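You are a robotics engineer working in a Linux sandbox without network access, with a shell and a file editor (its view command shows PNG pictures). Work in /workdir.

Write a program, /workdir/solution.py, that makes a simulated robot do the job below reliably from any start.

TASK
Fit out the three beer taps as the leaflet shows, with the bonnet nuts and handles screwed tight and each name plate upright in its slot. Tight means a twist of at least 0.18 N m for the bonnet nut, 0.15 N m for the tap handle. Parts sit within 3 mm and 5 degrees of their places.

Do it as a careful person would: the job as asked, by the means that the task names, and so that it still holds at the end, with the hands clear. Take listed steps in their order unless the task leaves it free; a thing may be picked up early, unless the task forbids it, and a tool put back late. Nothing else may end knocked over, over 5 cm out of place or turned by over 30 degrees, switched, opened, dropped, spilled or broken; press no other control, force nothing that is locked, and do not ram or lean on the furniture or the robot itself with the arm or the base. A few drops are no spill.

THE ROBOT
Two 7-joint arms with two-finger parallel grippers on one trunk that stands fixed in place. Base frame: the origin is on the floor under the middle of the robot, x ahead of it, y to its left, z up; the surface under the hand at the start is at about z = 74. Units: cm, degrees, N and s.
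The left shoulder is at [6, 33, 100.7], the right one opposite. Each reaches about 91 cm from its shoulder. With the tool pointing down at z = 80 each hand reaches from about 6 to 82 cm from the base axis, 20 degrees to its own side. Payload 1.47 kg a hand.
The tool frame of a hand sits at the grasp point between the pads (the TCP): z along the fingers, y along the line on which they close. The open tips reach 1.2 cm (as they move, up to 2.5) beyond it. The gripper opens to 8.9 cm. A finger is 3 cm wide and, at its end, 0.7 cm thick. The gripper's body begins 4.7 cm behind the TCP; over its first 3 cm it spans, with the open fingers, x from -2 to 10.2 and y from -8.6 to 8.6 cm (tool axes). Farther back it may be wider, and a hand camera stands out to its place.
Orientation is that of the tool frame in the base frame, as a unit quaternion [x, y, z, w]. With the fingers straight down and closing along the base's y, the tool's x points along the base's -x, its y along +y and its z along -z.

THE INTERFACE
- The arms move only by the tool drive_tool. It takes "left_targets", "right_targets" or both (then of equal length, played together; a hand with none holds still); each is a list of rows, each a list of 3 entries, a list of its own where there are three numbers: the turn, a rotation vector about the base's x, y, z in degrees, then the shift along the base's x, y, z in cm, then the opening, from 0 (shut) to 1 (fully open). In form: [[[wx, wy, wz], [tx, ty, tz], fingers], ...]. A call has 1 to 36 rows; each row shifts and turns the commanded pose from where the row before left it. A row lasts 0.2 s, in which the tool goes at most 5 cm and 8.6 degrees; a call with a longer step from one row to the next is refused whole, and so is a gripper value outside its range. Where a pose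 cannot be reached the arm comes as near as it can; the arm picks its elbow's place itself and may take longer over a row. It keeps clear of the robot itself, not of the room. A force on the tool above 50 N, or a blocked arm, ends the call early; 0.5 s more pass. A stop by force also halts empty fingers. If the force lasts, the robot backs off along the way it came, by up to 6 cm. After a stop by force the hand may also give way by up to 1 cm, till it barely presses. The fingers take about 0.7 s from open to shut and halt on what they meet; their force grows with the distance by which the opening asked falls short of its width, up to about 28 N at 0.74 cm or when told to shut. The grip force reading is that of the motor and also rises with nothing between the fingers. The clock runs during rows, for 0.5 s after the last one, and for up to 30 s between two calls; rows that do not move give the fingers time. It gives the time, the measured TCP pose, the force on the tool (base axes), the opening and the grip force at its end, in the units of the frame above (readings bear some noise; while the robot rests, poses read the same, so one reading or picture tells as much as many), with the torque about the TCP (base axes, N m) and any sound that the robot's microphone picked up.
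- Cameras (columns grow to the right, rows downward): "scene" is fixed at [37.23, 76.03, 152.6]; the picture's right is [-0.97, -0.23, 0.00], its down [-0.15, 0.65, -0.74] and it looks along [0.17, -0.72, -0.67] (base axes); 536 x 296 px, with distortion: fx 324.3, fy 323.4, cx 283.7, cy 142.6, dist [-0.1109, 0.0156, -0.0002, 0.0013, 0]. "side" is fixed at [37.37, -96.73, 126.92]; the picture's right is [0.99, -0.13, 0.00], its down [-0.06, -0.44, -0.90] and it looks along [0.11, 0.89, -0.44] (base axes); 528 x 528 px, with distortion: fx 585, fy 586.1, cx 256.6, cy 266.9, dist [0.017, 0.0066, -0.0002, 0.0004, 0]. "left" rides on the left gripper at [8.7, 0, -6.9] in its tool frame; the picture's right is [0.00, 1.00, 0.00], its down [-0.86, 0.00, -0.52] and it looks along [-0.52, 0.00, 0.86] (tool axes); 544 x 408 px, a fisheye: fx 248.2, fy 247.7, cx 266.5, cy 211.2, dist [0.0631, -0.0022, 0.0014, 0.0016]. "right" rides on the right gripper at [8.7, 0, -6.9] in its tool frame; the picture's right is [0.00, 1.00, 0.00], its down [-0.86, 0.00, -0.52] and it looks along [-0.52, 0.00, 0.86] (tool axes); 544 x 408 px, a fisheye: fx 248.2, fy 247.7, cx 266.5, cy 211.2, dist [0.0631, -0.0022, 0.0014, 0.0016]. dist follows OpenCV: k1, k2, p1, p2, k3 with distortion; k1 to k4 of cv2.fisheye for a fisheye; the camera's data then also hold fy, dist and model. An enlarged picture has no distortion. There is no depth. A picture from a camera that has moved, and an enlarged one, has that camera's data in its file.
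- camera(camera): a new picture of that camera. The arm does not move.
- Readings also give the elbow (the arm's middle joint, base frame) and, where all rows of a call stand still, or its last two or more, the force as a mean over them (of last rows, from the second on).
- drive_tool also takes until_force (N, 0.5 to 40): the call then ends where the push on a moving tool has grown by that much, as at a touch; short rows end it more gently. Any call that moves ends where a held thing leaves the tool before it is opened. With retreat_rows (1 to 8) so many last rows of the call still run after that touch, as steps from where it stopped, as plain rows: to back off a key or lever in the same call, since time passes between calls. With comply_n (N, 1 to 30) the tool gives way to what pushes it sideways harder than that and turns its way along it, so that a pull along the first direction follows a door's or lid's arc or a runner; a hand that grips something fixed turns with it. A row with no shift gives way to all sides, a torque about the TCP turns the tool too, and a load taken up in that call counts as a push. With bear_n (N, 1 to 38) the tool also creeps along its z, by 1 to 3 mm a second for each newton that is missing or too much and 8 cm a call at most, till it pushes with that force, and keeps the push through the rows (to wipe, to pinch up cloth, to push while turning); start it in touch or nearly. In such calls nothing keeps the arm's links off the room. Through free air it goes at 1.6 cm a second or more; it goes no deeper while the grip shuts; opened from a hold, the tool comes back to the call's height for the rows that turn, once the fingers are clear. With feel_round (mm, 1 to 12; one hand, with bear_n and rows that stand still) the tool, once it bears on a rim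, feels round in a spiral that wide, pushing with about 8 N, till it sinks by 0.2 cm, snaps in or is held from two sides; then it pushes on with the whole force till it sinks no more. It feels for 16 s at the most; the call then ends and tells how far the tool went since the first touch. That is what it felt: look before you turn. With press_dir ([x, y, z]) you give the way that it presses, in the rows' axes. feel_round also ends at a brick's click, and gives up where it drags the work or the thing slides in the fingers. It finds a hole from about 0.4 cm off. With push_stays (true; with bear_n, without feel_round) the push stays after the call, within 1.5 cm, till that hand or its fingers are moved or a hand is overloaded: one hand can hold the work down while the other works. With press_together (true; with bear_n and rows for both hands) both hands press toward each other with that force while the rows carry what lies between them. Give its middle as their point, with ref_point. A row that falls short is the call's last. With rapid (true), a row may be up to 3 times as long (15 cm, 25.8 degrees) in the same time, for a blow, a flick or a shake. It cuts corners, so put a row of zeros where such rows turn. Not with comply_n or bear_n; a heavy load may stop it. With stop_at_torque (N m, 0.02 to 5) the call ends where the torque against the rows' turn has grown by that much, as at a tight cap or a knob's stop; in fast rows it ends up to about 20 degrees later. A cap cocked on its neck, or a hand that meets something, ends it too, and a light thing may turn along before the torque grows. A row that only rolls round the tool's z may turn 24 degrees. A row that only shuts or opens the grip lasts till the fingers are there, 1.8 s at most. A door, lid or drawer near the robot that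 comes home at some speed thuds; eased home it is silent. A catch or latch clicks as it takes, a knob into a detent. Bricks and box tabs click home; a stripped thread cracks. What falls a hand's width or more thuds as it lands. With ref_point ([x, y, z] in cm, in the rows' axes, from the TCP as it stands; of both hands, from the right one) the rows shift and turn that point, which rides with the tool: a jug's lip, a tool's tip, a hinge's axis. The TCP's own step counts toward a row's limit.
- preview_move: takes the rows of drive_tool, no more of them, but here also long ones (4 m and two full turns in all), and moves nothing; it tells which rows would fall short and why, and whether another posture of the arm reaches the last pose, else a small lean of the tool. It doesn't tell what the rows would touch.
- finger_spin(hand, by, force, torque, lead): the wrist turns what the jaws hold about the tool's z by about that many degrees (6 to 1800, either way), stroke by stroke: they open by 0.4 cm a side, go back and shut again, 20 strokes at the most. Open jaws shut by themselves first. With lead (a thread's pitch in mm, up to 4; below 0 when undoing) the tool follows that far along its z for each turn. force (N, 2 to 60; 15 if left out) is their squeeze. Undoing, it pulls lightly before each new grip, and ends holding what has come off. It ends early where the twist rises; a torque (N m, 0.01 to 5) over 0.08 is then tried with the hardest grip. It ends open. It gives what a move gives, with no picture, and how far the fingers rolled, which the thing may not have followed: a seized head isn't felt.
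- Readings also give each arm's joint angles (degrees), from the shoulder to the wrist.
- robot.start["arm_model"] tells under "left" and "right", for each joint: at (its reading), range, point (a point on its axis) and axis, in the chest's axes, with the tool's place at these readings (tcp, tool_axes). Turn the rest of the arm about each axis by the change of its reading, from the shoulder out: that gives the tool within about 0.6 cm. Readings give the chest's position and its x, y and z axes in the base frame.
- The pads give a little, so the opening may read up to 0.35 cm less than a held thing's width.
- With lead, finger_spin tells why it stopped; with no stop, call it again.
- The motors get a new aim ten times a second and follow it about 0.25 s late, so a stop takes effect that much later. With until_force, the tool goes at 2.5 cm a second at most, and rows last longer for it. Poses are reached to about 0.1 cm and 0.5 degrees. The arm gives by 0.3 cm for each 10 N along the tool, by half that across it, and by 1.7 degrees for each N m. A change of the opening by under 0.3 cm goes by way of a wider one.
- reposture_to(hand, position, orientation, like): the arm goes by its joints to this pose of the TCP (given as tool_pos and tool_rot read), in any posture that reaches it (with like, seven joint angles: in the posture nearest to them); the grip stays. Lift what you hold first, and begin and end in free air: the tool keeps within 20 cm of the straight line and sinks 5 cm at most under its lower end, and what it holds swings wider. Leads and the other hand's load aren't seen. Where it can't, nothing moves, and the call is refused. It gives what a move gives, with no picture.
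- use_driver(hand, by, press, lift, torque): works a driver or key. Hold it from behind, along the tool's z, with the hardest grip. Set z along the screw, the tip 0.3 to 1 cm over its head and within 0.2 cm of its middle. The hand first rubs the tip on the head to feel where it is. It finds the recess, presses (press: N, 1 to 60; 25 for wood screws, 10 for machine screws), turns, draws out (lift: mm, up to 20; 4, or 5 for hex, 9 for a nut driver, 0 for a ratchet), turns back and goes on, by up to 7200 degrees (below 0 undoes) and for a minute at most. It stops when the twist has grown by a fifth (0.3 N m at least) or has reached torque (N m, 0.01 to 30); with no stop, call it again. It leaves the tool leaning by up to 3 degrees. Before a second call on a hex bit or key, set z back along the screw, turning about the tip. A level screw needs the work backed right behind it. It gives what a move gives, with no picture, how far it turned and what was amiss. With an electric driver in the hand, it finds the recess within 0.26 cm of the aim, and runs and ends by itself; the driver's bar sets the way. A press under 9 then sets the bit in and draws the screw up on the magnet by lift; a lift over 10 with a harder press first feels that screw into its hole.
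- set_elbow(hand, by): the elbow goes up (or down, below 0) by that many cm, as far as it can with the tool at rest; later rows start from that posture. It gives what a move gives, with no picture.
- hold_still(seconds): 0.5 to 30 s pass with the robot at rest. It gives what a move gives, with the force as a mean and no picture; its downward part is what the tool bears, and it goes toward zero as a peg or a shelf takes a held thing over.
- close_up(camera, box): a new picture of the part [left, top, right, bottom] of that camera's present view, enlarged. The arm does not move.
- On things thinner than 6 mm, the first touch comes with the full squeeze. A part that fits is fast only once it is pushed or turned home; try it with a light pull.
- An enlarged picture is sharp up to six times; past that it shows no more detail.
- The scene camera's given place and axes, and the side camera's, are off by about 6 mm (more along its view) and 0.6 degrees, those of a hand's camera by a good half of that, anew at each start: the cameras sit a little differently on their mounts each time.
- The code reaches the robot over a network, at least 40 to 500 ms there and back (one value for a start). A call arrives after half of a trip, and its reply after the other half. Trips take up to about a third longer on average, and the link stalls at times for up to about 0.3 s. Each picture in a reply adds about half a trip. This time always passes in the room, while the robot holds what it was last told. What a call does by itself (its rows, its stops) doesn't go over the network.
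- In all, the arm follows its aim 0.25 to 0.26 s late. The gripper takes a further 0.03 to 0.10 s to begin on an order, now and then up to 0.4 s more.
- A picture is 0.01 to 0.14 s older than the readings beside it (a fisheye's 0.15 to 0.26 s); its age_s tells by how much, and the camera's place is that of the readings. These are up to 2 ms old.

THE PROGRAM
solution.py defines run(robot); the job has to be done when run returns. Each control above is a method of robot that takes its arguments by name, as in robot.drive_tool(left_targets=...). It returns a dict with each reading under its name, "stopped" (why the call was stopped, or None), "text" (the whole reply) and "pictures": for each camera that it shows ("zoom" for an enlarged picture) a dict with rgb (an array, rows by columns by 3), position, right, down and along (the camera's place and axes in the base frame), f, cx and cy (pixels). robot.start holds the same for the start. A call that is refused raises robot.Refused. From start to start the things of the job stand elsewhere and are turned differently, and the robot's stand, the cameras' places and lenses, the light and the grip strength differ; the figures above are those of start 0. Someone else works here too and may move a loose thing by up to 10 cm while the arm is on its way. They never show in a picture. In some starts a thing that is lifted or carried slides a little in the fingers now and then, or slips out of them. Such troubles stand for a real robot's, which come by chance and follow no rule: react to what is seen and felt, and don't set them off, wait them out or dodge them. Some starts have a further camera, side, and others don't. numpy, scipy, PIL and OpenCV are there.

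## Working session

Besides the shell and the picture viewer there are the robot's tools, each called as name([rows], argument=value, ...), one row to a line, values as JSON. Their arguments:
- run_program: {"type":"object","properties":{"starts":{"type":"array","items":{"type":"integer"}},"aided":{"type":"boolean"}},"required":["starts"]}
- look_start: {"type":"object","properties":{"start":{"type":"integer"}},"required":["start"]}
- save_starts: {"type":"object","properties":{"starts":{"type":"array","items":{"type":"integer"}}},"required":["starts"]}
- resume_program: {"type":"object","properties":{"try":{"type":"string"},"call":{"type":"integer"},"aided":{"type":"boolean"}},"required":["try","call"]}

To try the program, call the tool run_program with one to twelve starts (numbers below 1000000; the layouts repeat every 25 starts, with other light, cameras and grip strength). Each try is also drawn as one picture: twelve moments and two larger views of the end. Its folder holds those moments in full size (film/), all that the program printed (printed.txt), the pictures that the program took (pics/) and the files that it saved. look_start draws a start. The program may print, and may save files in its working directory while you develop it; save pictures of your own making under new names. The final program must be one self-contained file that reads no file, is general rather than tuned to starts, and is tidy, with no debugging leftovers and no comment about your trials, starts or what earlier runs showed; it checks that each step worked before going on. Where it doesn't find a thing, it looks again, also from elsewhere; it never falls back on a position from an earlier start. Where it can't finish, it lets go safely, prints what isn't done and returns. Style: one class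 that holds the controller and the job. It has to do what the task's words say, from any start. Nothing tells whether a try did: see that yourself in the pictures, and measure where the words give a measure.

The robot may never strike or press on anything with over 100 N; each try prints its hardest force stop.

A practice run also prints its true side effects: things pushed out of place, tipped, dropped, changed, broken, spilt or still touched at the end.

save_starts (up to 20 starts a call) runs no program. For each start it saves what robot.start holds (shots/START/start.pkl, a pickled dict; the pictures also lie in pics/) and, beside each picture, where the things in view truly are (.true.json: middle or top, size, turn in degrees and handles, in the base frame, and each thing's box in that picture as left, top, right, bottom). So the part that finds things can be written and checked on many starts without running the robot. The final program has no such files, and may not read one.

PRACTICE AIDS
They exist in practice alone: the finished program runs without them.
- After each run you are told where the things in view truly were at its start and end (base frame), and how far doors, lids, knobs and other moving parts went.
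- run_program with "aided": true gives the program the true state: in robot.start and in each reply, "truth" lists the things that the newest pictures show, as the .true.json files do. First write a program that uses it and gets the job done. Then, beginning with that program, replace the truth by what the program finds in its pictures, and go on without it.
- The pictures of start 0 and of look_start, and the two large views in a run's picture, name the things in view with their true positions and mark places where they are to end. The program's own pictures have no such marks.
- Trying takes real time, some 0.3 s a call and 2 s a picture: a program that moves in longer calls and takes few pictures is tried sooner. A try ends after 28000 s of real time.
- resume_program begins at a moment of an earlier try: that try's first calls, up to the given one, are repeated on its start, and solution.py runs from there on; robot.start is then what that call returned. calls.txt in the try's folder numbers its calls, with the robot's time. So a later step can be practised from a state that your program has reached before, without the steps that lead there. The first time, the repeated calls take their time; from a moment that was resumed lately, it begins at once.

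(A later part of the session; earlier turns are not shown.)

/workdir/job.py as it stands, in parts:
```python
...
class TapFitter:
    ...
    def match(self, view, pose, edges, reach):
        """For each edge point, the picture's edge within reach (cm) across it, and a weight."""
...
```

```bash
cd /workdir; cat st.py; cat devjob.py | head -120; cat dropjob.py
```

```text
import re,glob,sys,numpy as np,collections
S=collections.defaultdict(list)
for f in sorted(glob.glob(f'runs/{sys.argv[1]}_*/log.txt')):
    L=[l for l in open(f) if not l.startswith('   #')]
    for a,l,b in zip(L,L[1:],L[2:]+['']):
        m=re.match(r'#(\d+) t\S+ seen (\w+) (held)? ([\d.]+) moved \[(.*?)\]',l)
        if not m: continue
        kind=m[2]; sh=float(m[4]); mv=np.array(m[5].split(),float)
        tag='held' if m[3] else 'seated' if ' put ' in a or ' spin ' in a or 'TESTED' in a else 'table'
        S[kind,tag].append((sh,f[14:-8]+'#'+m[1],round(float(np.linalg.norm(mv)),2)))
for k in sorted(S):
    if k[1]!='table':
        v=sorted(S[k]); print(k,len(v),'med',v[len(v)//2][0],'low',' '.join(f'{a}({b})' for a,b,c in v[:5]),'| maxmove',sorted(c for a,b,c in v)[-3:])
import sys,time,pickle,os,traceback; sys.path.insert(0,'/workdir')
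from job import *
np.set_printoptions(suppress=True,precision=2,linewidth=220)
NAME={'rail':'slotted oak rail','plate':'name plate','handle':'tap handle','washer':'ball washer','nut':'bonnet nut','collar':'lever collar'}
class Dev(TapFitter):
    cap=1400; limit=4500
    def __init__(s,robot,resume=None):
        s.robot=robot
        if resume:
            s.__dict__.update(pickle.load(open(resume,'rb'))); s.reading=robot.start; s.hand_clouds={}
        else:
            s.n=0; s.truth={}; s.views=[]; TapFitter.__init__(s,robot)
        s.t0=time.time(); s.out=open('log.txt','w'); s.views=[]; os.makedirs('ov',exist_ok=True); s.cpu=time.process_time()
    def call(s,name,**a):
        cpu=time.process_time()-s.cpu
        s.n+=1
        if s.n>s.cap or time.time()-s.t0>s.limit: raise RuntimeError('cap')
        try: r=TapFitter.call(s,name,**a)
        except Exception as e:
            s.note('REFUSED',name,e); raise
        s.cpu=time.process_time()
        if r.get('truth'): s.truth=r['truth']
        if r.get('pictures') and name in('camera','close_up') and a['camera'] in HANDS:
            s.last_pic=dict(n=s.n,hand=a['camera'],data=list(r['pictures'].values())[0],reading={k:v for k,v in s.reading.items() if k not in('pictures','arm_model','truth')})
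            s.views.append(s.last_pic)
        h='left' if 'left_targets' in a else 'right' if 'right_targets' in a else a.get('hand')
        if h and 'left_tool_pos' in r:
            o={k:v for k,v in a.items() if not k.endswith('targets') and k not in('position','orientation','like','hand')}
            T=s.tool(h); rel=T[:3,3]-(s.block[:3,3] if s.block is not None else 0)
            print(f"   #{s.n} t{r['clock']} cpu{cpu:.1f} {name[:6]} {h[0]} rows{len(a.get(h+'_targets',[]))} {o} rel{rel} z{T[:3,2]} op{r[h+'_opening']} F{r[h+'_force']} M{r[h+'_wrist_torque']} j{np.round(r[h+'_joint angles']).astype(int)} {r['stopped'] or ''} {s.msg()}",file=s.out,flush=True)
        return r
    def msg(s): return [l for l in s.reading['text'].split('\n') if not l.startswith(('left_','right_','chest','clock','left joints','right joints','truth'))]
    def note(s,*w): print(f'#{s.n} t{s.reading["clock"]}',*w,file=s.out,flush=True)
    def true_error(s,part,pose):
        c=s.middle(part,pose); ts=[np.array(t['centre'])-c for t in (s.truth or []) if t.get('name')==NAME[part.kind] and 'centre' in t]
        return min(ts,key=np.linalg.norm) if ts else None
    def seen_at(s,v,part,pose,edges,share):
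        im=cv2.resize(v.rgb[...,::-1],None,fx=1,fy=1)
        for u in s.visible_edges(v,pose,edges)[1]: cv2.circle(im,tuple(int(x) for x in u*16),12,(0,255,0),-1,cv2.LINE_AA,4)
        cv2.putText(im,f'{s.n} {part.kind} {share:.2f}',(5,20),0,.6,(0,0,255),2)
        cv2.imwrite(f'ov/{s.n:04d}_{part.kind}.jpg',im)
        held=any(part is p for p in s.load.values()); old=v.tool@part.in_hand if held else part.pose
        s.last_pic.update(kind=part.kind,held=held,old=old,pose=pose,truth=s.truth)
        s.note('seen',part.kind,'held' if held else '',f'{share:.2f}','moved',pose[:3,3]-old[:3,3],s.turn_of(pose@np.linalg.inv(old)),'true',s.true_error(part,pose))
    def checkpoint(s,tag):
        pickle.dump({k:v for k,v in s.__dict__.items() if k not in('robot','out','views','reading','hand_clouds','last_pic')},open(f'ck{s.n}.pkl','wb'))
        s.note('=====',tag)
    def attempt(s,step,*a,**k):
        if step.__name__ in('fit_part',): s.checkpoint(f'{step.__name__} '+' '.join(str(getattr(x,'kind',x)) for x in a))
        return TapFitter.attempt(s,step,*a,**k)
    def save(s):
        pickle.dump(dict(start=s.robot.start,log=s.views),open('log.pkl','wb'))
def go(robot,resume=None,body=None):
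    j=Dev(robot,resume)
    try: body(j) if body else j.work()
    except Exception as e:
        j.note(traceback.format_exc()); print('ERR',j.n,repr(e)[:200])
    j.save()
from devjob import *
import devjob
class Dropper(Dev):
    cap=1700; limit=6000
    def plan_drops(s,counts):
        s.rng=np.random.default_rng(int(abs(s.robot.start['left_tool_pos'][0]*100))+1); s.todrop=dict(counts); s.dropped=[]
    def travel(s,hand,goal,rows=None):
        part=s.load[hand]
        if part is not None and rows and len(rows)>=5 and s.todrop.get(part.kind,0)>0 and not any(part is p for p in s.dropped) and goal[2,3]>86:
            s.todrop[part.kind]-=1; s.dropped.append(part)
            k=max(0,int(len(rows)*s.rng.uniform(.3,1.0))-2); first=max(0,k-20)
            if first: s.follow(hand,rows[:first])
            seq=[s.tool(hand)]+rows[first:k+4]+[rows[min(k+3,len(rows)-1)]]*2
            T=[[s.turn_of(b[:3,:3]@a[:3,:3].T).tolist(),(b-a)[:3,3].tolist(),0.0 if i<k-first else float((part.width+1.5)/8.88)] for i,(a,b) in enumerate(zip(seq,seq[1:]))]
            s.call('drive_tool',**{hand+'_targets':T}); s.grip(hand,0); s.note('DROP',part.kind,s.tool(hand)[:3,3]-s.block[:3,3])
            raise s.Setback('dropped')
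        Dev.travel(s,hand,goal,rows)
    def tested(s,hand,part):
        if getattr(s,'ntested',{}).get(part.kind): return
        s.ntested={**getattr(s,'ntested',{}),part.kind:1}
        def yaw():
            s.call('camera',camera='scene'); s.call('camera',camera=hand); c=s.tool(hand)[:2,3]
            return [(t['yaw'],t['centre'][2]) for t in s.truth if t['name']==NAME[part.kind] and np.linalg.norm(t['centre'][:2]-c)<1.5]
        a=yaw(); r=s.call('finger_spin',hand=hand,by=60,force=15,torque=THREADS[part.kind].tight+.02)
        s.opening[hand]=max(r[hand+'_opening'],KINDS[part.kind].width+SLACK)
        s.note('TESTED',part.kind,a,yaw(),r['stopped'],r['fingers rolled'])
def go(robot,counts,resume=None):
    j=Dropper(robot,resume); j.plan_drops(counts)
    try: j.work()
    except Exception as e:
        j.note(traceback.format_exc()); print('ERR',j.n,repr(e)[:200])
    j.save()
```

```bash
cd /workdir; cat t31.py; cat world.py | head -150; cat t16.py; cat replay.py
```

```text
from t16 import *
class S2(S):
    def put_down(s,hand,target):
        p=s.load[hand]; h=s.tool(hand); Sim.put_down(s,hand,target); s.note('down',hand[0],'st',s.stance(p),rel(s,p),'drop',target.drop)
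    def take(s,hand,part,grasp):
        s.note('take',hand[0],'lean %.0f'%np.degrees(np.arccos(-grasp[2,2]))); S.take(s,hand,part,grasp)
    def put_on(s,hand,target):
        S.put_on(s,hand,target); s.note('on','lean %.0f'%np.degrees(np.arccos(-s.tool(hand)[2,2])))
def case(n,kind,rest,seed):
    rng=np.random.default_rng(seed); j=world(n,S2); j.survey(); t0=time.time()
    steps=j.steps(); k=[i for i,s in enumerate(steps) if s[0]==kind][rng.integers(3)]
    for kd,tap in steps[:k]:
        p=j.choose_part(kd,tap); 
        if kd=='plate': j.slots.append(p.pose)
        p.pose=j.seat(kd,tap).poses[0]; p.fitted=True
    tap=steps[k][1]; p=j.choose_part(kind,tap)
    if kind=='plate': j.slots.append(p.pose)
    while True:
        at=j.carry(j.block,[rng.uniform(-28,12),rng.uniform(-35,20),0]); p.pose=None; p.near=at
        pose=j.stood(p,j.turn(Z*rng.uniform(0,360))@j.turn(RESTS[kind][rest]),j.grounded(at,p))
        if j.distances(j.part_cloud(kind,pose)+Z*.05,j.obstacles()).min()>0: break
    p.pose=pose; r0=(j.middle(p)-j.block[:3,3]).round(); c0=j.robot.clock
    tr=j.attempt(j.fit_part,p,tap,tries=2)
    print('OK  ' if not tr else 'FAIL',n,kind,rest,seed,r0,pose[:2,2].round(1),f'{time.time()-t0:.0f}s sim {j.robot.clock-c0:.0f}',' | '.join(j.notes).replace('array',''),flush=True); return j
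if __name__=='__main__':
    kind,rest=sys.argv[1],int(sys.argv[2])
    for seed in range(int(sys.argv[3]),int(sys.argv[4])): case([0,7,10,14,2,1,19,13][seed%8],kind,rest,seed)
# offline planning sandbox from the truth, with a kinematic fake robot
from off import *
import copy
C=pickle.load(open('/workdir/cal.pkl','rb')); P=pickle.load(open('/workdir/parts.pkl','rb'))
START=pickle.load(open('/workdir/runs/020_start4/log.pkl','rb'))['start']
class Fake:
    class Refused(Exception): pass
    def __init__(s): s.start=START; s.q={h:np.array(START[h+'_joint angles'],float) for h in HANDS}; s.op={h:8.88 for h in HANDS}; s.clock=0; s.short=0
    def reply(s,stopped=None):
        r=dict(stopped=stopped,clock=round(s.clock,1),text='')
        for h in HANDS:
            T=s.j.forward(h,s.q[h])[0]; p=s.j.load[h]
            r.update({h+'_tool_pos':T[:3,3].tolist(),h+'_tool_rot':Rotation.from_matrix(T[:3,:3]).as_quat().tolist(),h+'_joint angles':s.q[h].tolist(),h+'_opening':max(s.op[h],p.width if p else 0),h+'_force':[0,0,0],h+'_wrist_torque':[0,0,0]})
        return r
    def drive_tool(s,**a):
        h='left' if 'left_targets' in a else 'right'; T=s.j.forward(h,s.q[h])[0]; s.clock+=.9
        for w,t,f in a[h+'_targets']:
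            assert np.linalg.norm(t)<=5.001 and (np.linalg.norm(w)<=8.6 or abs(np.dot(w,T[:3,2]))>.999*np.linalg.norm(w)),(w,t)
            T=s.j.nudged(T,t,w); s.op[h]=f*8.88; s.clock+=.2; q=s.q[h]
            for k in range(12):
                tool,pts,ax=s.j.forward(h,q); e=np.r_[(T[:3,3]-tool[:3,3])/20,np.radians(s.j.turn_of(T@np.linalg.inv(tool)))]
                J=np.vstack([np.cross(ax,tool[:3,3]-pts).T/20,ax.T]); q=np.clip(q+np.degrees(J.T@np.linalg.solve(J@J.T+2e-3*np.eye(6),e)),*s.j.arm[h].limits.T)
                if abs(e).max()<2e-4: break
            s.q[h]=q
        return s.reply()
    def reposture_to(s,hand,like,**a): s.q[hand]=np.array(like); s.clock+=5; s.j.notes.append('R'); return s.reply()
    def hold_still(s,seconds): s.clock+=seconds; return s.reply()
class Sim(TapFitter):
    def measure(s,views,part,any_way=False): return True
    def portrait(s,hand,part): return SimpleNamespace(eye=s.carry(s.tool(hand),MOUNT))
    def search_views(s,near): s.note('LOOK_FOR'); return []
    def measure_held(s,*a,**k): return 0
    def confirm(s,part,hand=None): part.fitted=True
    def note(s,*w): s.notes.append(' '.join(map(str,w)))
def world(n,cls=Sim):
    r=Fake(); j=cls(r); r.j=j; j.notes=[]; j.reading=r.reply(); parts,fx=copy.deepcopy(P[n])
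    tr=TR[str(n)]; errs=[]
    for p,q in zip(j.parts,parts):
        c=centre(j,q); t=min((t for t in tr if t['name']==NAME[q.kind]),key=lambda t:np.linalg.norm(np.array(t['centre'])-c))
        p.pose=j.shifted(q.pose,np.array(t['centre'])-c)
        if q.kind in('rail','plate'): p.pose[:3,:3]=j.turn(Z*((t['yaw']+180)%180-90))
    j.block=j.pose([*(nominal(n)[:2]-[.1,0]),74])
    j.fixtures={'taps':j.placed(j.block,j.tap_shapes()),'leaflet':fx['leaflet'],'boards':[fx['boards'][0],j.box([*fx['boards'][1].pose[:2,3],74.3],RACK)],
      'pegs':j.placed(j.shifted(fx['boards'][0].pose,-.45*Z),[j.rod(PEG*i*[1,1,0],PEG*[i,i,1],.9) for i in(-1,0,1)]),
      'rack':[x for p in j.parts if p.kind=='plate' for x in j.placed(p.pose,[j.box(Z*.7,[.8,3.6,.7])])]}
    return j
def rel(j,p): return (j.middle(p)-j.block[:3,3])[:2].round(1)
from world import *
import sys,traceback
class S(Sim):
    def drag(s,part):
        t=time.time(); r0=rel(s,part); ok=Sim.drag(s,part); s.note('drag',ok,'->',rel(s,part)); return ok
    def withdraw(s,part):
        ok=Sim.withdraw(s,part); s.note('withdraw',ok,'->',rel(s,part)); return ok
    def put_down(s,hand,target):
        p=s.load[hand]; Sim.put_down(s,hand,target); s.note('down',p.kind,rel(s,p))
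    def note(s,*w):
        if w[0] not in('touch',): Sim.note(s,*w)
    def put_on(s,hand,target):
        part=s.load[hand]; seated=s.bring(hand,target); s.creep(hand,seated); part.pose=target.poses[0]; s.let_go(hand)
    def screw(s,part,entry):
        top=part.pose[:3,3]+Z*THREADS[part.kind].grip; h=s.come_over(top,KINDS[part.kind].width+SLACK); part.pose=s.shifted(part.pose,-.65*Z)
    def survey(s):
        for h in HANDS: s.park(h)
def job(n,steps=None):
    j=world(n,S); t0=time.time(); st=j.steps(); j.steps=lambda:st[:steps]
    nt=j.note; cnt=[0]
    def note(*w):
        nt(*w); cnt[0]+=w[0]=='SETBACK'
        if cnt[0]>2: raise KeyError
    j.note=note
    try: j.work()
    except KeyError: pass
    print(n,f'{time.time()-t0:.0f}s sim {j.robot.clock:.0f}',' | '.join(j.notes).replace('array',''),flush=True); return j
if __name__=='__main__':
    for n in [int(a) for a in sys.argv[1:]] or STARTS: job(n)
# replay logged pictures with the calibration of the run
import glob,re
from devjob import *
import types
class R:
    class Refused(Exception): pass
def load(run):
    L=pickle.load(open(run+'/log.pkl','rb')); r=R(); r.start=L['start']; j=TapFitter(r)
    cks=sorted((int(re.findall(r'ck(\d+)',f)[0]),f) for f in glob.glob(run+'/ck*.pkl'))
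    def at(n):
        f=[f for k,f in cks if k<=n][-1]; j.__dict__.update(pickle.load(open(f,'rb'))); j.hand_clouds={}
    j.at=at
    return j,L['log']
def view_of(j,e):
    j.reading=e['reading']; return j.picture(e['hand'],e['data'])
def true_centre(j,kind,pose,truth):
    c=j.carry(pose,Z*j.height(kind)/2); ts=[np.array(t['centre']) for t in truth if t.get('name')==NAME[kind] and 'centre' in t]
    return min(ts,key=lambda t:np.linalg.norm(t-c)) if ts else c+9
def draw(j,v,pose,edges,im=None,col=(0,255,0)):
    im=v.rgb[...,::-1].copy() if im is None else im
    for u in j.visible_edges(v,pose,edges)[1]: cv2.circle(im,tuple(int(x) for x in u*16),10,col,-1,cv2.LINE_AA,4)
    return im
```

```bash
cd /workdir; python st.py 024; python st.py 026; python - <<'E'
import re,glob
v=[]
for f in sorted(glob.glob('runs/02[46]_*/log.txt')):
    for l in open(f):
        m=re.match(r'#(\d+) t\S+ seen nut (held)? ([\d.]+) moved \[(.*?)\] \[(.*?)\] true (.*)',l)
        if m and float(m[3])<0.75: v.append((float(m[3]),f[5:-8],m[1],m[2] or '',m[6][:24]))
for x in sorted(v): print(x)
E
```

```text
('collar', 'held') 25 med 0.97 low 0.9(19#380) 0.91(14#382) 0.92(5#464) 0.94(12#753) 0.95(12#783) | maxmove [0.14, 0.15, 0.16]
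('collar', 'seated') 24 med 0.95 low 0.84(19#400) 0.86(19#415) 0.88(10#431) 0.88(14#403) 0.88(24#385) | maxmove [0.25, 0.26, 0.27]
('handle', 'held') 31 med 0.95 low 0.51(5#566) 0.58(24#482) 0.81(10#544) 0.82(1#49) 0.87(10#109) | maxmove [0.4, 1.27, 2.8]
('handle', 'seated') 44 med 0.94 low 0.14(24#489) 0.32(10#467) 0.88(10#552) 0.89(5#527) 0.91(12#845) | maxmove [0.22, 0.31, 0.32]
('nut', 'held') 25 med 0.92 low 0.89(1#172) 0.89(1#224) 0.89(24#242) 0.89(5#332) 0.9(18#263) | maxmove [0.15, 0.19, 0.27]
('nut', 'seated') 48 med 0.87 low 0.81(12#742) 0.82(5#285) 0.82(5#372) 0.83(14#254) 0.84(14#355) | maxmove [0.18, 0.21, 0.29]
('plate', 'held') 41 med 0.99 low 0.93(10#156) 0.94(5#190) 0.96(10#141) 0.96(12#375) 0.97(24#120) | maxmove [0.45, 0.59, 0.87]
('plate', 'seated') 27 med 0.96 low 0.58(5#180) 0.61(14#142) 0.78(12#178) 0.94(14#106) 0.94(14#123) | maxmove [0.27, 0.51, 0.79]
('rail', 'held') 8 med 0.69 low 0.62(1#63) 0.62(14#49) 0.63(5#51) 0.68(12#82) 0.69(18#151) | maxmove [0.09, 0.16, 0.89]
('rail', 'seated') 8 med 0.73 low 0.58(12#89) 0.58(5#55) 0.64(14#55) 0.68(1#69) 0.73(24#56) | maxmove [0.13, 0.15, 0.52]
('washer', 'held') 26 med 0.96 low 0.88(1#139) 0.89(19#180) 0.91(14#164) 0.92(12#569) 0.92(19#211) | maxmove [0.3, 0.38, 0.4]
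('washer', 'seated') 24 med 1.0 low 0.95(10#215) 0.97(10#180) 0.97(12#576) 0.98(14#170) 0.98(5#226) | maxmove [0.18, 0.19, 0.2]
('collar', 'held') 20 med 0.97 low 0.85(10#818) 0.88(3#535) 0.89(3#551) 0.96(10#834) 0.96(12#535) | maxmove [0.12, 0.15, 0.2]
('collar', 'seated') 17 med 0.86 low 0.63(3#541) 0.74(10#824) 0.74(13#791) 0.74(7#435) 0.75(12#570) | maxmove [0.27, 0.28, 0.35]
('handle', 'held') 32 med 0.97 low 0.93(13#843) 0.93(7#71) 0.94(10#852) 0.95(10#185) 0.95(10#60) | maxmove [0.49, 0.52, 0.88]
('handle', 'seated') 34 med 0.95 low 0.85(24#467) 0.87(3#627) 0.89(12#587) 0.89(12#678) 0.89(13#881) | maxmove [0.21, 0.23, 0.24]
('nut', 'held') 33 med 0.96 low 0.77(10#624) 0.79(10#630) 0.79(10#632) 0.79(10#639) 0.8(10#637) | maxmove [0.33, 0.33, 0.39]
('nut', 'seated') 39 med 0.94 low 0.4(10#704) 0.47(10#749) 0.47(16#397) 0.51(10#696) 0.87(12#523) | maxmove [0.28, 0.28, 0.3]
('plate', 'held') 23 med 0.99 low 0.93(10#430) 0.93(3#121) 0.96(13#110) 0.97(12#177) 0.97(12#205) | maxmove [0.14, 0.2, 0.23]
('plate', 'seated') 21 med 0.99 low 0.96(22#228) 0.97(16#165) 0.98(13#132) 0.98(24#129) 0.98(7#145) | maxmove [0.16, 0.18, 0.19]
('rail', 'held') 8 med 0.99 low 0.92(10#371) 0.94(24#52) 0.98(22#49) 0.99(16#82) 0.99(7#48) | maxmove [0.05, 0.06, 0.07]
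('rail', 'seated') 8 med 0.99 low 0.91(24#57) 0.93(3#77) 0.95(10#377) 0.98(16#86) 0.99(12#94) | maxmove [0.12, 0.13, 0.14]
('washer', 'held') 29 med 0.93 low 0.81(7#160) 0.86(10#311) 0.86(10#461) 0.86(22#263) 0.86(7#155) | maxmove [0.29, 0.34, 0.36]
('washer', 'seated') 24 med 1.0 low 0.94(7#168) 0.95(13#212) 0.96(10#467) 0.96(16#244) 0.96(22#267) | maxmove [0.18, 0.2, 0.22]
(0.0, '026_start13', '280', '', '[ 7.38  0.38 -0.01]')
(0.0, '026_start13', '280', '', '[ 7.38  0.38 -0.01]')
(0.0, '026_start13', '309', '', '[ 6.94 -0.91  0.09]')
(0.0, '026_start13', '309', '', '[ 6.94 -0.91  0.09]')
(0.0, '026_start13', '344', '', '[ 6.44 -1.71  0.09]')
(0.0, '026_start13', '344', '', '[ 6.44 -1.71  0.09]')
(0.0, '026_start13', '378', '', '[ 6.39 -1.58  0.09]')
(0.0, '026_start13', '378', '', '[ 6.39 -1.58  0.09]')
(0.0, '026_start13', '413', '', '[ 5.19 -0.88  0.09]')
(0.0, '026_start13', '413', '', '[ 5.19 -0.88  0.09]')
(0.0, '026_start13', '449', '', '[ 3.74 -0.54  0.09]')
(0.0, '026_start13', '449', '', '[ 3.74 -0.54  0.09]')
(0.0, '026_start16', '247', '', '[0.01 0.98 0.  ]')
(0.0, '026_start16', '257', '', '[ 0.02 -0.09 -0.03]')
(0.0, '026_start16', '285', '', '[ 0.23  0.8  -0.  ]')
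(0.0, '026_start22', '462', '', '[ 4.87  0.45 -0.01]')
(0.0, '026_start22', '462', '', '[ 4.87  0.45 -0.01]')
(0.0, '026_start24', '198', '', '[-0.02  0.09  0.  ]')
(0.0, '026_start24', '210', '', '[-0.01  0.1   0.02]')
(0.0, '026_start24', '288', '', '[ 1.27  1.38 -0.04]')
(0.01, '026_start22', '432', '', '[ 5.58  0.78 -0.01]')
(0.01, '026_start22', '432', '', '[ 5.58  0.78 -0.01]')
(0.05, '024_start5', '259', '', '[-3.58  0.08  0.  ]')
(0.05, '026_start3', '251', '', '[ 6.77  0.95 -0.31]')
(0.05, '026_start3', '251', '', '[ 6.77  0.95 -0.31]')
(0.08, '024_start5', '256', '', '[-3.73  0.56  0.  ]')
(0.08, '026_start22', '478', '', '[-1.27  0.07 -0.04]')
(0.1, '026_start12', '421', '', '[-0.16 -0.03  0.02]')
(0.1, '026_start13', '481', '', '[ 1.81 -1.92  0.09]')
(0.1, '026_start13', '481', '', '[ 1.81 -1.92  0.09]')
(0.11, '026_start22', '687', '', '[-24.49 -41.2   -1.21]')
(0.11, '026_start22', '687', '', '[-24.49 -41.2   -1.21]')
(0.14, '026_start10', '707', '', '[0.06 0.   1.2 ]')
(0.14, '026_start22', '767', '', '[-25.56 -40.87  -1.22]')
(0.14, '026_start22', '767', '', '[-25.56 -40.87  -1.22]')
(0.15, '026_start7', '297', '', '[-0.05 10.01 -0.73]')
(0.16, '026_start10', '752', '', '[ 0.09 -0.08  1.34]')
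(0.17, '026_start22', '781', '', '[-26.71 -32.52  -1.22]')
(0.17, '026_start22', '781', '', '[-26.71 -32.52  -1.22]')
(0.17, '026_start24', '248', '', '[ -3.65 -12.81  -8.52]')
(0.2, '026_start13', '513', '', '[ 0.29 -1.84  0.09]')
(0.2, '026_start13', '513', '', '[ 0.29 -1.84  0.09]')
(0.28, '026_start12', '402', '', '[-0.03  9.91 -0.56]')
(0.28, '026_start3', '221', '', '[-6.33 -8.11 -8.68]')
(0.31, '026_start22', '696', '', '[14.46 10.53 -0.31]')
(0.31, '026_start22', '696', '', '[14.46 10.53 -0.31]')
(0.36, '026_start16', '400', '', '[-0.03  9.99  0.41]')
(0.37, '026_start22', '681', '', '[-27.02 -26.79  -0.32]')
(0.37, '026_start22', '681', '', '[-27.02 -26.79  -0.32]')
(0.39, '026_start22', '773', '', '[-27.18 -27.09  -0.27]')
(0.39, '026_start22', '773', '', '[-27.18 -27.09  -0.27]')
(0.4, '026_start10', '704', '', '[-0.01  0.1   1.42]')
(0.44, '026_start22', '649', '', '[  7.59 -12.31  -0.31]')
(0.44, '026_start22', '649', '', '[  7.59 -12.31  -0.31]')
(0.45, '026_start22', '735', '', '[  7.6  -12.29  -0.32]')
(0.45, '026_start22', '735', '', '[  7.6  -12.29  -0.32]')
(0.47, '026_start10', '498', '', '[-0.8  -5.9  -8.55]')
(0.47, '026_start10', '749', '', '[0.08 0.03 1.38]')
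(0.47, '026_start16', '397', '', '[-0.08  9.95 -0.06]')
(0.51, '026_start10', '696', '', '[0.06 0.02 1.39]')
(0.53, '026_start10', '658', '', '[0.06 0.06 0.57]')
(0.53, '026_start16', '359', '', '[-0.09 10.01 -0.72]')
(0.55, '024_start24', '181', '', '[0.12 0.04 0.  ]')
(0.57, '026_start10', '710', '', '[0.08 0.06 0.56]')
(0.64, '026_start10', '615', '', '[-0.01 -0.05 -0.01]')
(0.68, '026_start13', '326', '', '[-0.04  0.04  0.05]')
(0.68, '026_start13', '326', '', '[-0.04  0.04  0.05]')
(0.74, '026_start7', '314', '', '[0.04 0.07 0.08]')
(0.74, '026_start7', '314', '', '[0.04 0.07 0.08]')
```

```bash
cd /workdir; cat lg.sh cl.sh; grep -H -E "SETBACK|DROP" runs/026_*/log.txt | sed 's/runs.026_//; s/.log.txt//' | cut -c1-110
```

```text
#!/bin/bash
# lg.sh run start : brief notes
grep -vE '^   #' runs/$1_start$2/log.txt | grep -vE ' (seen|stroke|put|spin) ' | sed -E 's/^#([0-9]+) t[0-9.]+/\1/; s/===== fit_part/=/; s/np.float64//g; s/  +/ /g' | cut -c1-${3:-110} | tr '\n' '|'; echo
#!/bin/bash
# cl.sh run start from to : calls in brief
awk -v a=$3 -v b=$4 '{s=$1; sub("#","",s); if (s+0>=a && s+0<=b) print}' runs/$1_start$2/log.txt | sed -E "s/ t[0-9.]+ / /; s/cpu[0-9.]+ //; s/drive_ //; s/ +/ /g; s/'//g; s/M\[[^]]*\] //; s/\[(stopped in|\]).*//; s/until_force/uf/; s/, press_dir: \[0, 0, -1\]//; s/the commanded pose is now.*//; s/stopped in row/SR/; s/\((left|right) hand\)//; s/\{\} //" | cut -c1-${5:-190}
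start10:#252 t807.9 SETBACK the rail could not be brought to its seat
start10:#388 t1176.0 DROP plate [-0.43 -0.06 20.68]
start10:#388 t1176.0 SETBACK dropped
start10:#404 t1198.1 SETBACK there is no way to take the plate
start10:#404 t1198.1 SETBACK there is no way to take the plate
start10:#404 t1198.1 SETBACK there is no way to take the plate
start10:#404 t1198.1 SETBACK there is no way to take the plate
start10:#493 t1404.7 DROP nut [-7.98 10.28 17.37]
start10:#493 t1404.7 SETBACK dropped
start10:#598 t1652.4 DROP nut [-14.88 -10.85  17.55]
start10:#598 t1652.4 SETBACK dropped
start10:#651 t1757.4 SETBACK the nut did not go home
start10:#696 t1925.2 SETBACK the nut does not get tight
start10:#707 t2014.7 SETBACK the nut does not get tight
start10:#752 t2178.4 SETBACK the nut does not get tight
start12:#105 t300.1 DROP plate [-17.82 -21.04  27.18]
start12:#105 t300.1 SETBACK dropped
start12:#134 t373.7 SETBACK the plate was not between the fingers
start12:#146 t427.0 SETBACK reposture_to was refused: it found no way there; nothing moved
start12:#296 t792.7 DROP nut [-3.64  3.38 23.42]
start12:#296 t792.7 SETBACK dropped
start12:#398 t1038.2 DROP nut [-7.89 -0.04 17.38]
start12:#398 t1038.2 SETBACK dropped
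start13:#62 t160.4 DROP plate [ 0.08  0.09 17.73]
start13:#62 t160.4 SETBACK dropped
start13:#177 t433.0 SETBACK the washer was not between the fingers
start13:#221 t528.4 DROP nut [-0.97  7.1  23.31]
start13:#221 t528.4 SETBACK dropped
start13:#247 t575.5 SETBACK no free way for the left arm
start13:#466 t1095.1 SETBACK the nut could not be brought to its seat
start13:#540 t1256.0 SETBACK no free way for the left arm
start13:#641 t1487.2 DROP nut [-8.36 -3.99 20.23]
start13:#641 t1487.2 SETBACK dropped
start13:#815 t1892.5 SETBACK the left arm did not arrive
start16:#51 t138.8 SETBACK the fingers met something beside the collar
start16:#96 t259.4 DROP plate [-0.19  0.12 17.68]
start16:#96 t259.4 SETBACK dropped
start16:#143 t401.4 SETBACK no free way for the right arm
start16:#265 t668.8 DROP nut [-8.56  6.48 20.34]
start16:#265 t668.8 SETBACK dropped
start16:#355 t874.5 DROP nut [-7.97 -0.04 17.18]
start16:#355 t874.5 SETBACK dropped
start16:#419 t1003.5 SETBACK there is no way to take the nut
start16:#419 t1003.5 SETBACK there is no way to take the nut
start16:#419 t1003.5 SETBACK there is no way to take the nut
start16:#419 t1003.5 SETBACK there is no way to take the nut
start16:#419 t1003.5 SETBACK there is no way to take the nut
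start16:#419 t1003.5 SETBACK there is no way to take the nut
start16:#419 t1003.5 SETBACK there is no way to take the nut
start16:#419 t1003.5 SETBACK there is no way to take the nut
start16:#419 t1003.5 SETBACK there is no way to take the nut
start22:#88 t229.0 DROP plate [-5.   -6.12 22.23]
start22:#88 t229.0 SETBACK dropped
start22:#121 t314.3 SETBACK the plate was not between the fingers
start22:#134 t370.3 SETBACK the right arm did not arrive
start22:#178 t521.5 SETBACK the left arm did not arrive
start22:#197 t557.2 SETBACK there is no way to take the plate
start22:#292 t787.8 SETBACK the washer was not between the fingers
start22:#296 t814.6 SETBACK the right arm did not arrive
start22:#358 t985.7 SETBACK the washer did not come up
start22:#399 t1063.3 DROP nut [-9.46  5.88 20.72]
start22:#399 t1063.3 SETBACK dropped
start22:#506 t1288.3 SETBACK no free way for the right arm
start22:#523 t1319.7 SETBACK the right arm did not arrive
start22:#529 t1336.9 SETBACK the left arm did not arrive
start22:#555 t1389.0 SETBACK no free way for the right arm
start22:#573 t1420.8 SETBACK no free way for the right arm
start22:#592 t1460.2 SETBACK no free way for the right arm
start22:#609 t1494.1 SETBACK the right arm did not arrive
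start22:#696 t1648.7 SETBACK a nut is not to be found
start22:#781 t1810.0 SETBACK a nut is not to be found
start22:#791 t1836.5 DROP nut [-11.78  -9.81  17.18]
start22:#791 t1836.5 SETBACK dropped
start24:#87 t228.7 DROP plate [ 0.07  0.07 21.09]
start24:#87 t228.7 SETBACK dropped
start24:#110 t278.1 SETBACK there is no way to take the plate
start24:#110 t278.1 SETBACK there is no way to take the plate
start24:#110 t278.1 SETBACK there is no way to take the plate
start24:#110 t278.1 SETBACK there is no way to take the plate
start24:#215 t542.6 SETBACK the nut did not come up
start24:#244 t607.4 DROP nut [-7.68  9.93 20.32]
start24:#244 t607.4 SETBACK dropped
start24:#291 t689.3 SETBACK the fingers met something beside the nut
start24:#359 t863.2 DROP nut [-3.66 -7.47 23.58]
start24:#359 t863.2 SETBACK dropped
start24:#398 t924.4 SETBACK there is no way to take the nut
start24:#398 t924.4 SETBACK there is no way to take the nut
start24:#398 t924.4 SETBACK there is no way to take the nut
start24:#398 t924.4 SETBACK there is no way to take the nut
start24:#398 t924.4 SETBACK there is no way to take the nut
start24:#398 t924.4 SETBACK there is no way to take the nut
start24:#398 t924.4 SETBACK there is no way to take the nut
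start24:#398 t924.4 SETBACK there is no way to take the nut
start24:#398 t924.4 SETBACK there is no way to take the nut
start3:#88 t242.2 DROP plate [-0.11 -0.22 18.13]
start3:#88 t242.2 SETBACK dropped
start3:#217 t563.4 DROP nut [-8.02 10.38 17.05]
start3:#217 t563.4 SETBACK dropped
start3:#265 t657.0 SETBACK the nut was not between the fingers
start3:#352 t898.0 DROP nut [-10.47  -7.97  17.33]
start3:#352 t898.0 SETBACK dropped
start3:#445 t1201.6 SETBACK the nut does not get tight
start7:#84 t213.2 DROP plate [ -5.4  -19.25  20.57]
start7:#84 t213.2 SETBACK dropped
start7:#209 t469.5 DROP nut [-16.68   8.73  17.4 ]
start7:#209 t469.5 SETBACK dropped
start7:#293 t659.8 DROP nut [-7.86 -0.12 17.34]
start7:#293 t659.8 SETBACK dropped
```

```bash
cd /workdir; ./cl.sh 026 22 108 135 200; echo; ./cl.sh 026 12 125 147 200
```

```text
#108 seen plate 0.96 moved [-0.05 0.04 0.11] [-1. -0.65 -0.09] true [ 0.08 0.02 -0.06]
 #109 l rows5 {uf: 6} rel[-12.84 -16.07 6.94] z[-0.01 0.01 -1. ] op7.08 F[0.7, -0.5, 0.3] j[ 27 37 24 95 -18 53 -88] 
 #110 l rows9 {uf: 6} rel[-12.87 -16.08 3.07] z[-0.01 0.01 -1. ] op7.08 F[0.0, 1.0, 0.1] j[ 27 41 23 96 -20 48 -87] 
 #111 l rows2 {uf: 6} rel[-12.93 -16.07 2.44] z[-0.01 0.03 -1. ] op7.08 F[-0.5, 0.3, -0.4] j[ 28 42 22 95 -21 49 -86] 
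 #112 l rows1 {uf: 6} rel[-12.86 -16.01 2.46] z[-0.01 0.01 -1. ] op7.08 F[0.1, 0.4, 0.1] j[ 27 42 23 96 -20 48 -87] 
 #113 l rows1 rel[-12.79 -16.07 2.94] z[-0.01 0.01 -1. ] op0.02 F[-0.1, -0.4, 2.8] j[ 27 41 23 96 -20 48 -87] SR 1 : the held thing left the tool; 
 #114 l rows1 rel[-12.77 -16.09 2.91] z[-0.01 0.01 -1. ] op7.15 F[1.0, -0.3, 0.3] j[ 27 41 23 96 -20 48 -87] 
 #115 l rows4 rel[-12.67 -16.21 7.92] z[-0.01 0.01 -1. ] op7.15 F[0.1, 0.2, -0.6] j[ 26 37 25 94 -18 54 -89] 
 #116 l rows20 rel[-18.86 -9.81 7.32] z[ 0.4 -0.51 -0.76] op7.15 F[-1.2, 0.2, 0.3] j[ 13 21 34 150 10 -28 -14] 
 #119 l rows12 rel[-20.11 -11.1 7.14] z[ 0.67 -0.36 -0.65] op7.15 F[0.6, 0.1, 0.2] j[ 61 28 6 144 45 -45 -92] 
#121 seen plate 0.95 moved [-0.05 0.34 -0.11] [-0.01 -0.06 0.01] true [ 0.13 -0.03 0.05]
#121 seen plate 0.95 moved [-0.05 0.34 -0.11] [-0.01 -0.06 0.01] true [ 0.13 -0.03 0.05]
#121 SETBACK the plate was not between the fingers
#121 free plate [-13.57 -16.11 0.25]
 #122 l rows7 rel[-20.27 -11.28 27.06] z[ 0.67 -0.36 -0.65] op7.15 F[-0.5, 0.6, 0.5] j[ 68 1 3 124 112 -34 -167] 
 #123 repost l rows0 rel[-20.22 -11.29 27.06] z[-0. -0. -1.] op7.15 F[0.7, -0.7, 0.4] j[ 49 6 0 103 0 72 -61] 
 #124 l rows15 rel[-25.79 45.93 31.91] z[ 0.01 0. -1. ] op7.15 F[-0.1, -0.1, 0.0] j[ 20 -39 -39 127 -24 86 -100] 
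 #125 r rows13 rel[-12.93 -17.21 9.3 ] z[-0.15 0.22 -0.96] op7.13 F[0.0, -0.1, 0.0] j[ 36 12 -14 126 24 48 61] 
#126 seen plate 0.99 moved [0.03 0.02 0.02] [-0.03 0.23 -0.14] true [ 0.09 -0.03 0.03]
 #127 r rows5 {uf: 6} rel[-13.01 -16.66 6.97] z[-0.14 0.21 -0.97] op7.13 F[-0.4, 0.0, 0.5] j[ 36 15 -13 126 26 44 60] 
 #128 r rows9 {uf: 6} rel[-13.63 -15.9 2.94] z[-0.15 0.22 -0.96] op7.13 F[0.4, 0.4, 1.0] j[ 38 21 -13 127 32 40 56] 
 #129 r rows1 {uf: 6} rel[-13.7 -15.82 2.76] z[-0.14 0.21 -0.97] op7.13 F[-0.5, -0.7, 0.3] j[ 38 21 -13 127 31 39 57] 
 #130 r rows1 {uf: 6} rel[-13.78 -15.71 2.72] z[-0.15 0.22 -0.97] op7.13 F[-0.2, 0.6, 0.4] j[ 38 21 -13 127 32 39 56] 
 #131 r rows1 {uf: 6} rel[-13.82 -15.69 2.61] z[-0.15 0.21 -0.96] op7.13 F[0.4, 0.4, -0.3] j[ 38 21 -13 127 32 39 56] 
 #132 r rows1 rel[-13.79 -15.71 2.64] z[-0.14 0.21 -0.97] op6.0 F[-0.8, 0.5, -0.1] j[ 38 21 -13 127 31 39 56] 
 #133 r rows4 {uf: 12} rel[-13.79 -15.82 6.56] z[-0.14 0.21 -0.97] op6.0 F[1.2, -0.4, -0.2] j[ 39 16 -14 127 27 44 60] 
 #134 r rows23 rel[-17.83 -9.84 12.63] z[-0.15 -0.06 -0.99] op0.0 F[-0.1, 0.0, 0.2] j[ 43 12 -5 118 4 59 19] SR 14 : the held thing left the tool; 
#134 SETBACK the right arm did not arrive
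 #135 r rows4 rel[-16.98 -9.58 17.53] z[-0.14 -0.06 -0.99] op0.0 F[-0.4, -0.1, -0.1] j[ 43 10 -5 112 3 67 20] 

 #125 r rows1 {uf: 6} rel[-15.55 -23.28 2.39] z[-0. -0. -1.] op7.1 F[-1.0, -0.2, 0.4] j[ 73 19 -48 140 28 31 92] 
 #126 r rows1 rel[-15.39 -23.28 2.93] z[ 0. 0. -1.] op0.0 F[-1.6, -1.5, 12.1] j[ 74 18 -49 140 27 31 93] 
 #127 r rows1 rel[-15.44 -23.3 2.9 ] z[ 0. 0. -1.] op7.08 F[0.1, -0.4, -0.3] j[ 74 18 -49 140 27 31 93] 
 #128 r rows4 rel[-15.54 -23.31 7.38] z[ 0. 0. -1.] op7.08 F[-0.3, 0.9, -0.1] j[ 81 9 -58 140 12 36 104] 
 #129 r rows5 rel[-17.72 -19.55 10.28] z[ 0.24 -0.19 -0.95] op7.08 F[0.3, 0.0, -0.2] j[ 96 -4 -61 143 -34 38 162] 
 #132 r rows7 rel[-11.71 -23.07 10.46] z[-0.33 0.15 -0.93] op7.08 F[0.5, -0.3, 0.1] j[ 60 27 -51 113 34 73 85] 
#134 seen plate 0.99 moved [-0.26 0.2 0.06] [-0.45 -0.26 0.24] true [ 0. -0.02 -0.02]
#134 seen plate 0.99 moved [-0.26 0.2 0.06] [-0.45 -0.26 0.24] true [ 0. -0.02 -0.02]
#134 SETBACK the plate was not between the fingers
#134 free plate [-15.78 -23.11 0.32]
 #135 r rows12 rel[-25.66 -57.98 31.99] z[-0.01 0. -1. ] op7.08 F[-0.1, 0.4, 0.0] j[ 38 -49 -47 125 -33 93 91] 
 #136 l rows19 rel[-16.32 -23.2 9.14] z[-0. -0. -1.] op7.14 F[-0.1, -0.2, -0.2] j[-92 -50 130 84 40 65 -59] 
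#137 seen plate 0.97 moved [-0.01 -0.02 -0.06] [ 0.48 -0.07 -0.1 ] true [ 0.01 -0.01 0.05]
 #138 l rows6 {uf: 6} rel[-15.45 -22.92 6.84] z[-0. -0. -1.] op7.14 F[0.3, 0.8, -0.8] j[-94 -52 132 84 42 63 -61] 
 #139 l rows9 {uf: 6} rel[-15.81 -23.14 2.59] z[-0. -0. -1.] op7.14 F[0.8, 0.0, -0.3] j[-95 -56 135 84 43 59 -61] 
 #140 l rows1 {uf: 6} rel[-15.81 -23.15 2.29] z[ 0.01 0. -1. ] op7.14 F[-0.7, 1.3, -0.1] j[-94 -56 135 84 43 58 -60] 
 #141 l rows1 {uf: 6} rel[-15.79 -23.13 2.29] z[-0. -0. -1.] op7.14 F[0.2, -0.5, -0.1] j[-95 -56 135 84 44 58 -61] 
 #142 l rows1 {uf: 6} rel[-15.76 -23.08 2.11] z[-0. 0.01 -1. ] op7.14 F[-0.1, 0.5, -0.4] j[-95 -56 135 84 43 59 -61] 
 #143 l rows1 rel[-15.78 -23.11 2.16] z[-0. 0. -1.] op5.99 F[-0.5, -0.5, 0.0] j[-95 -56 135 84 43 59 -61] 
 #144 l rows4 {uf: 12} rel[-15.74 -23.1 6.31] z[-0. 0. -1.] op5.99 F[-0.1, 0.4, -0.8] j[-94 -53 132 83 41 63 -60] 
 #145 l rows9 rel[-16.08 -22.7 33.81] z[-0. 0. -1.] op5.99 F[0.3, -0.3, 0.0] j[-105 -44 127 46 34 102 -51] 
#146 REFUSED reposture_to reposture_to was refused: it found no way there; nothing moved
#146 SETBACK reposture_to was refused: it found no way there; nothing moved
 #147 l rows4 {uf: 12} rel[-16.04 -22.64 36.69] z[-0. 0. -1.] op5.99 F[0.5, 0.6, -0.6] j[-120 -49 145 23 28 112 -44] [left hand out of reach, approached as far as the arm can: row 4 (row 4: the arm is
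```

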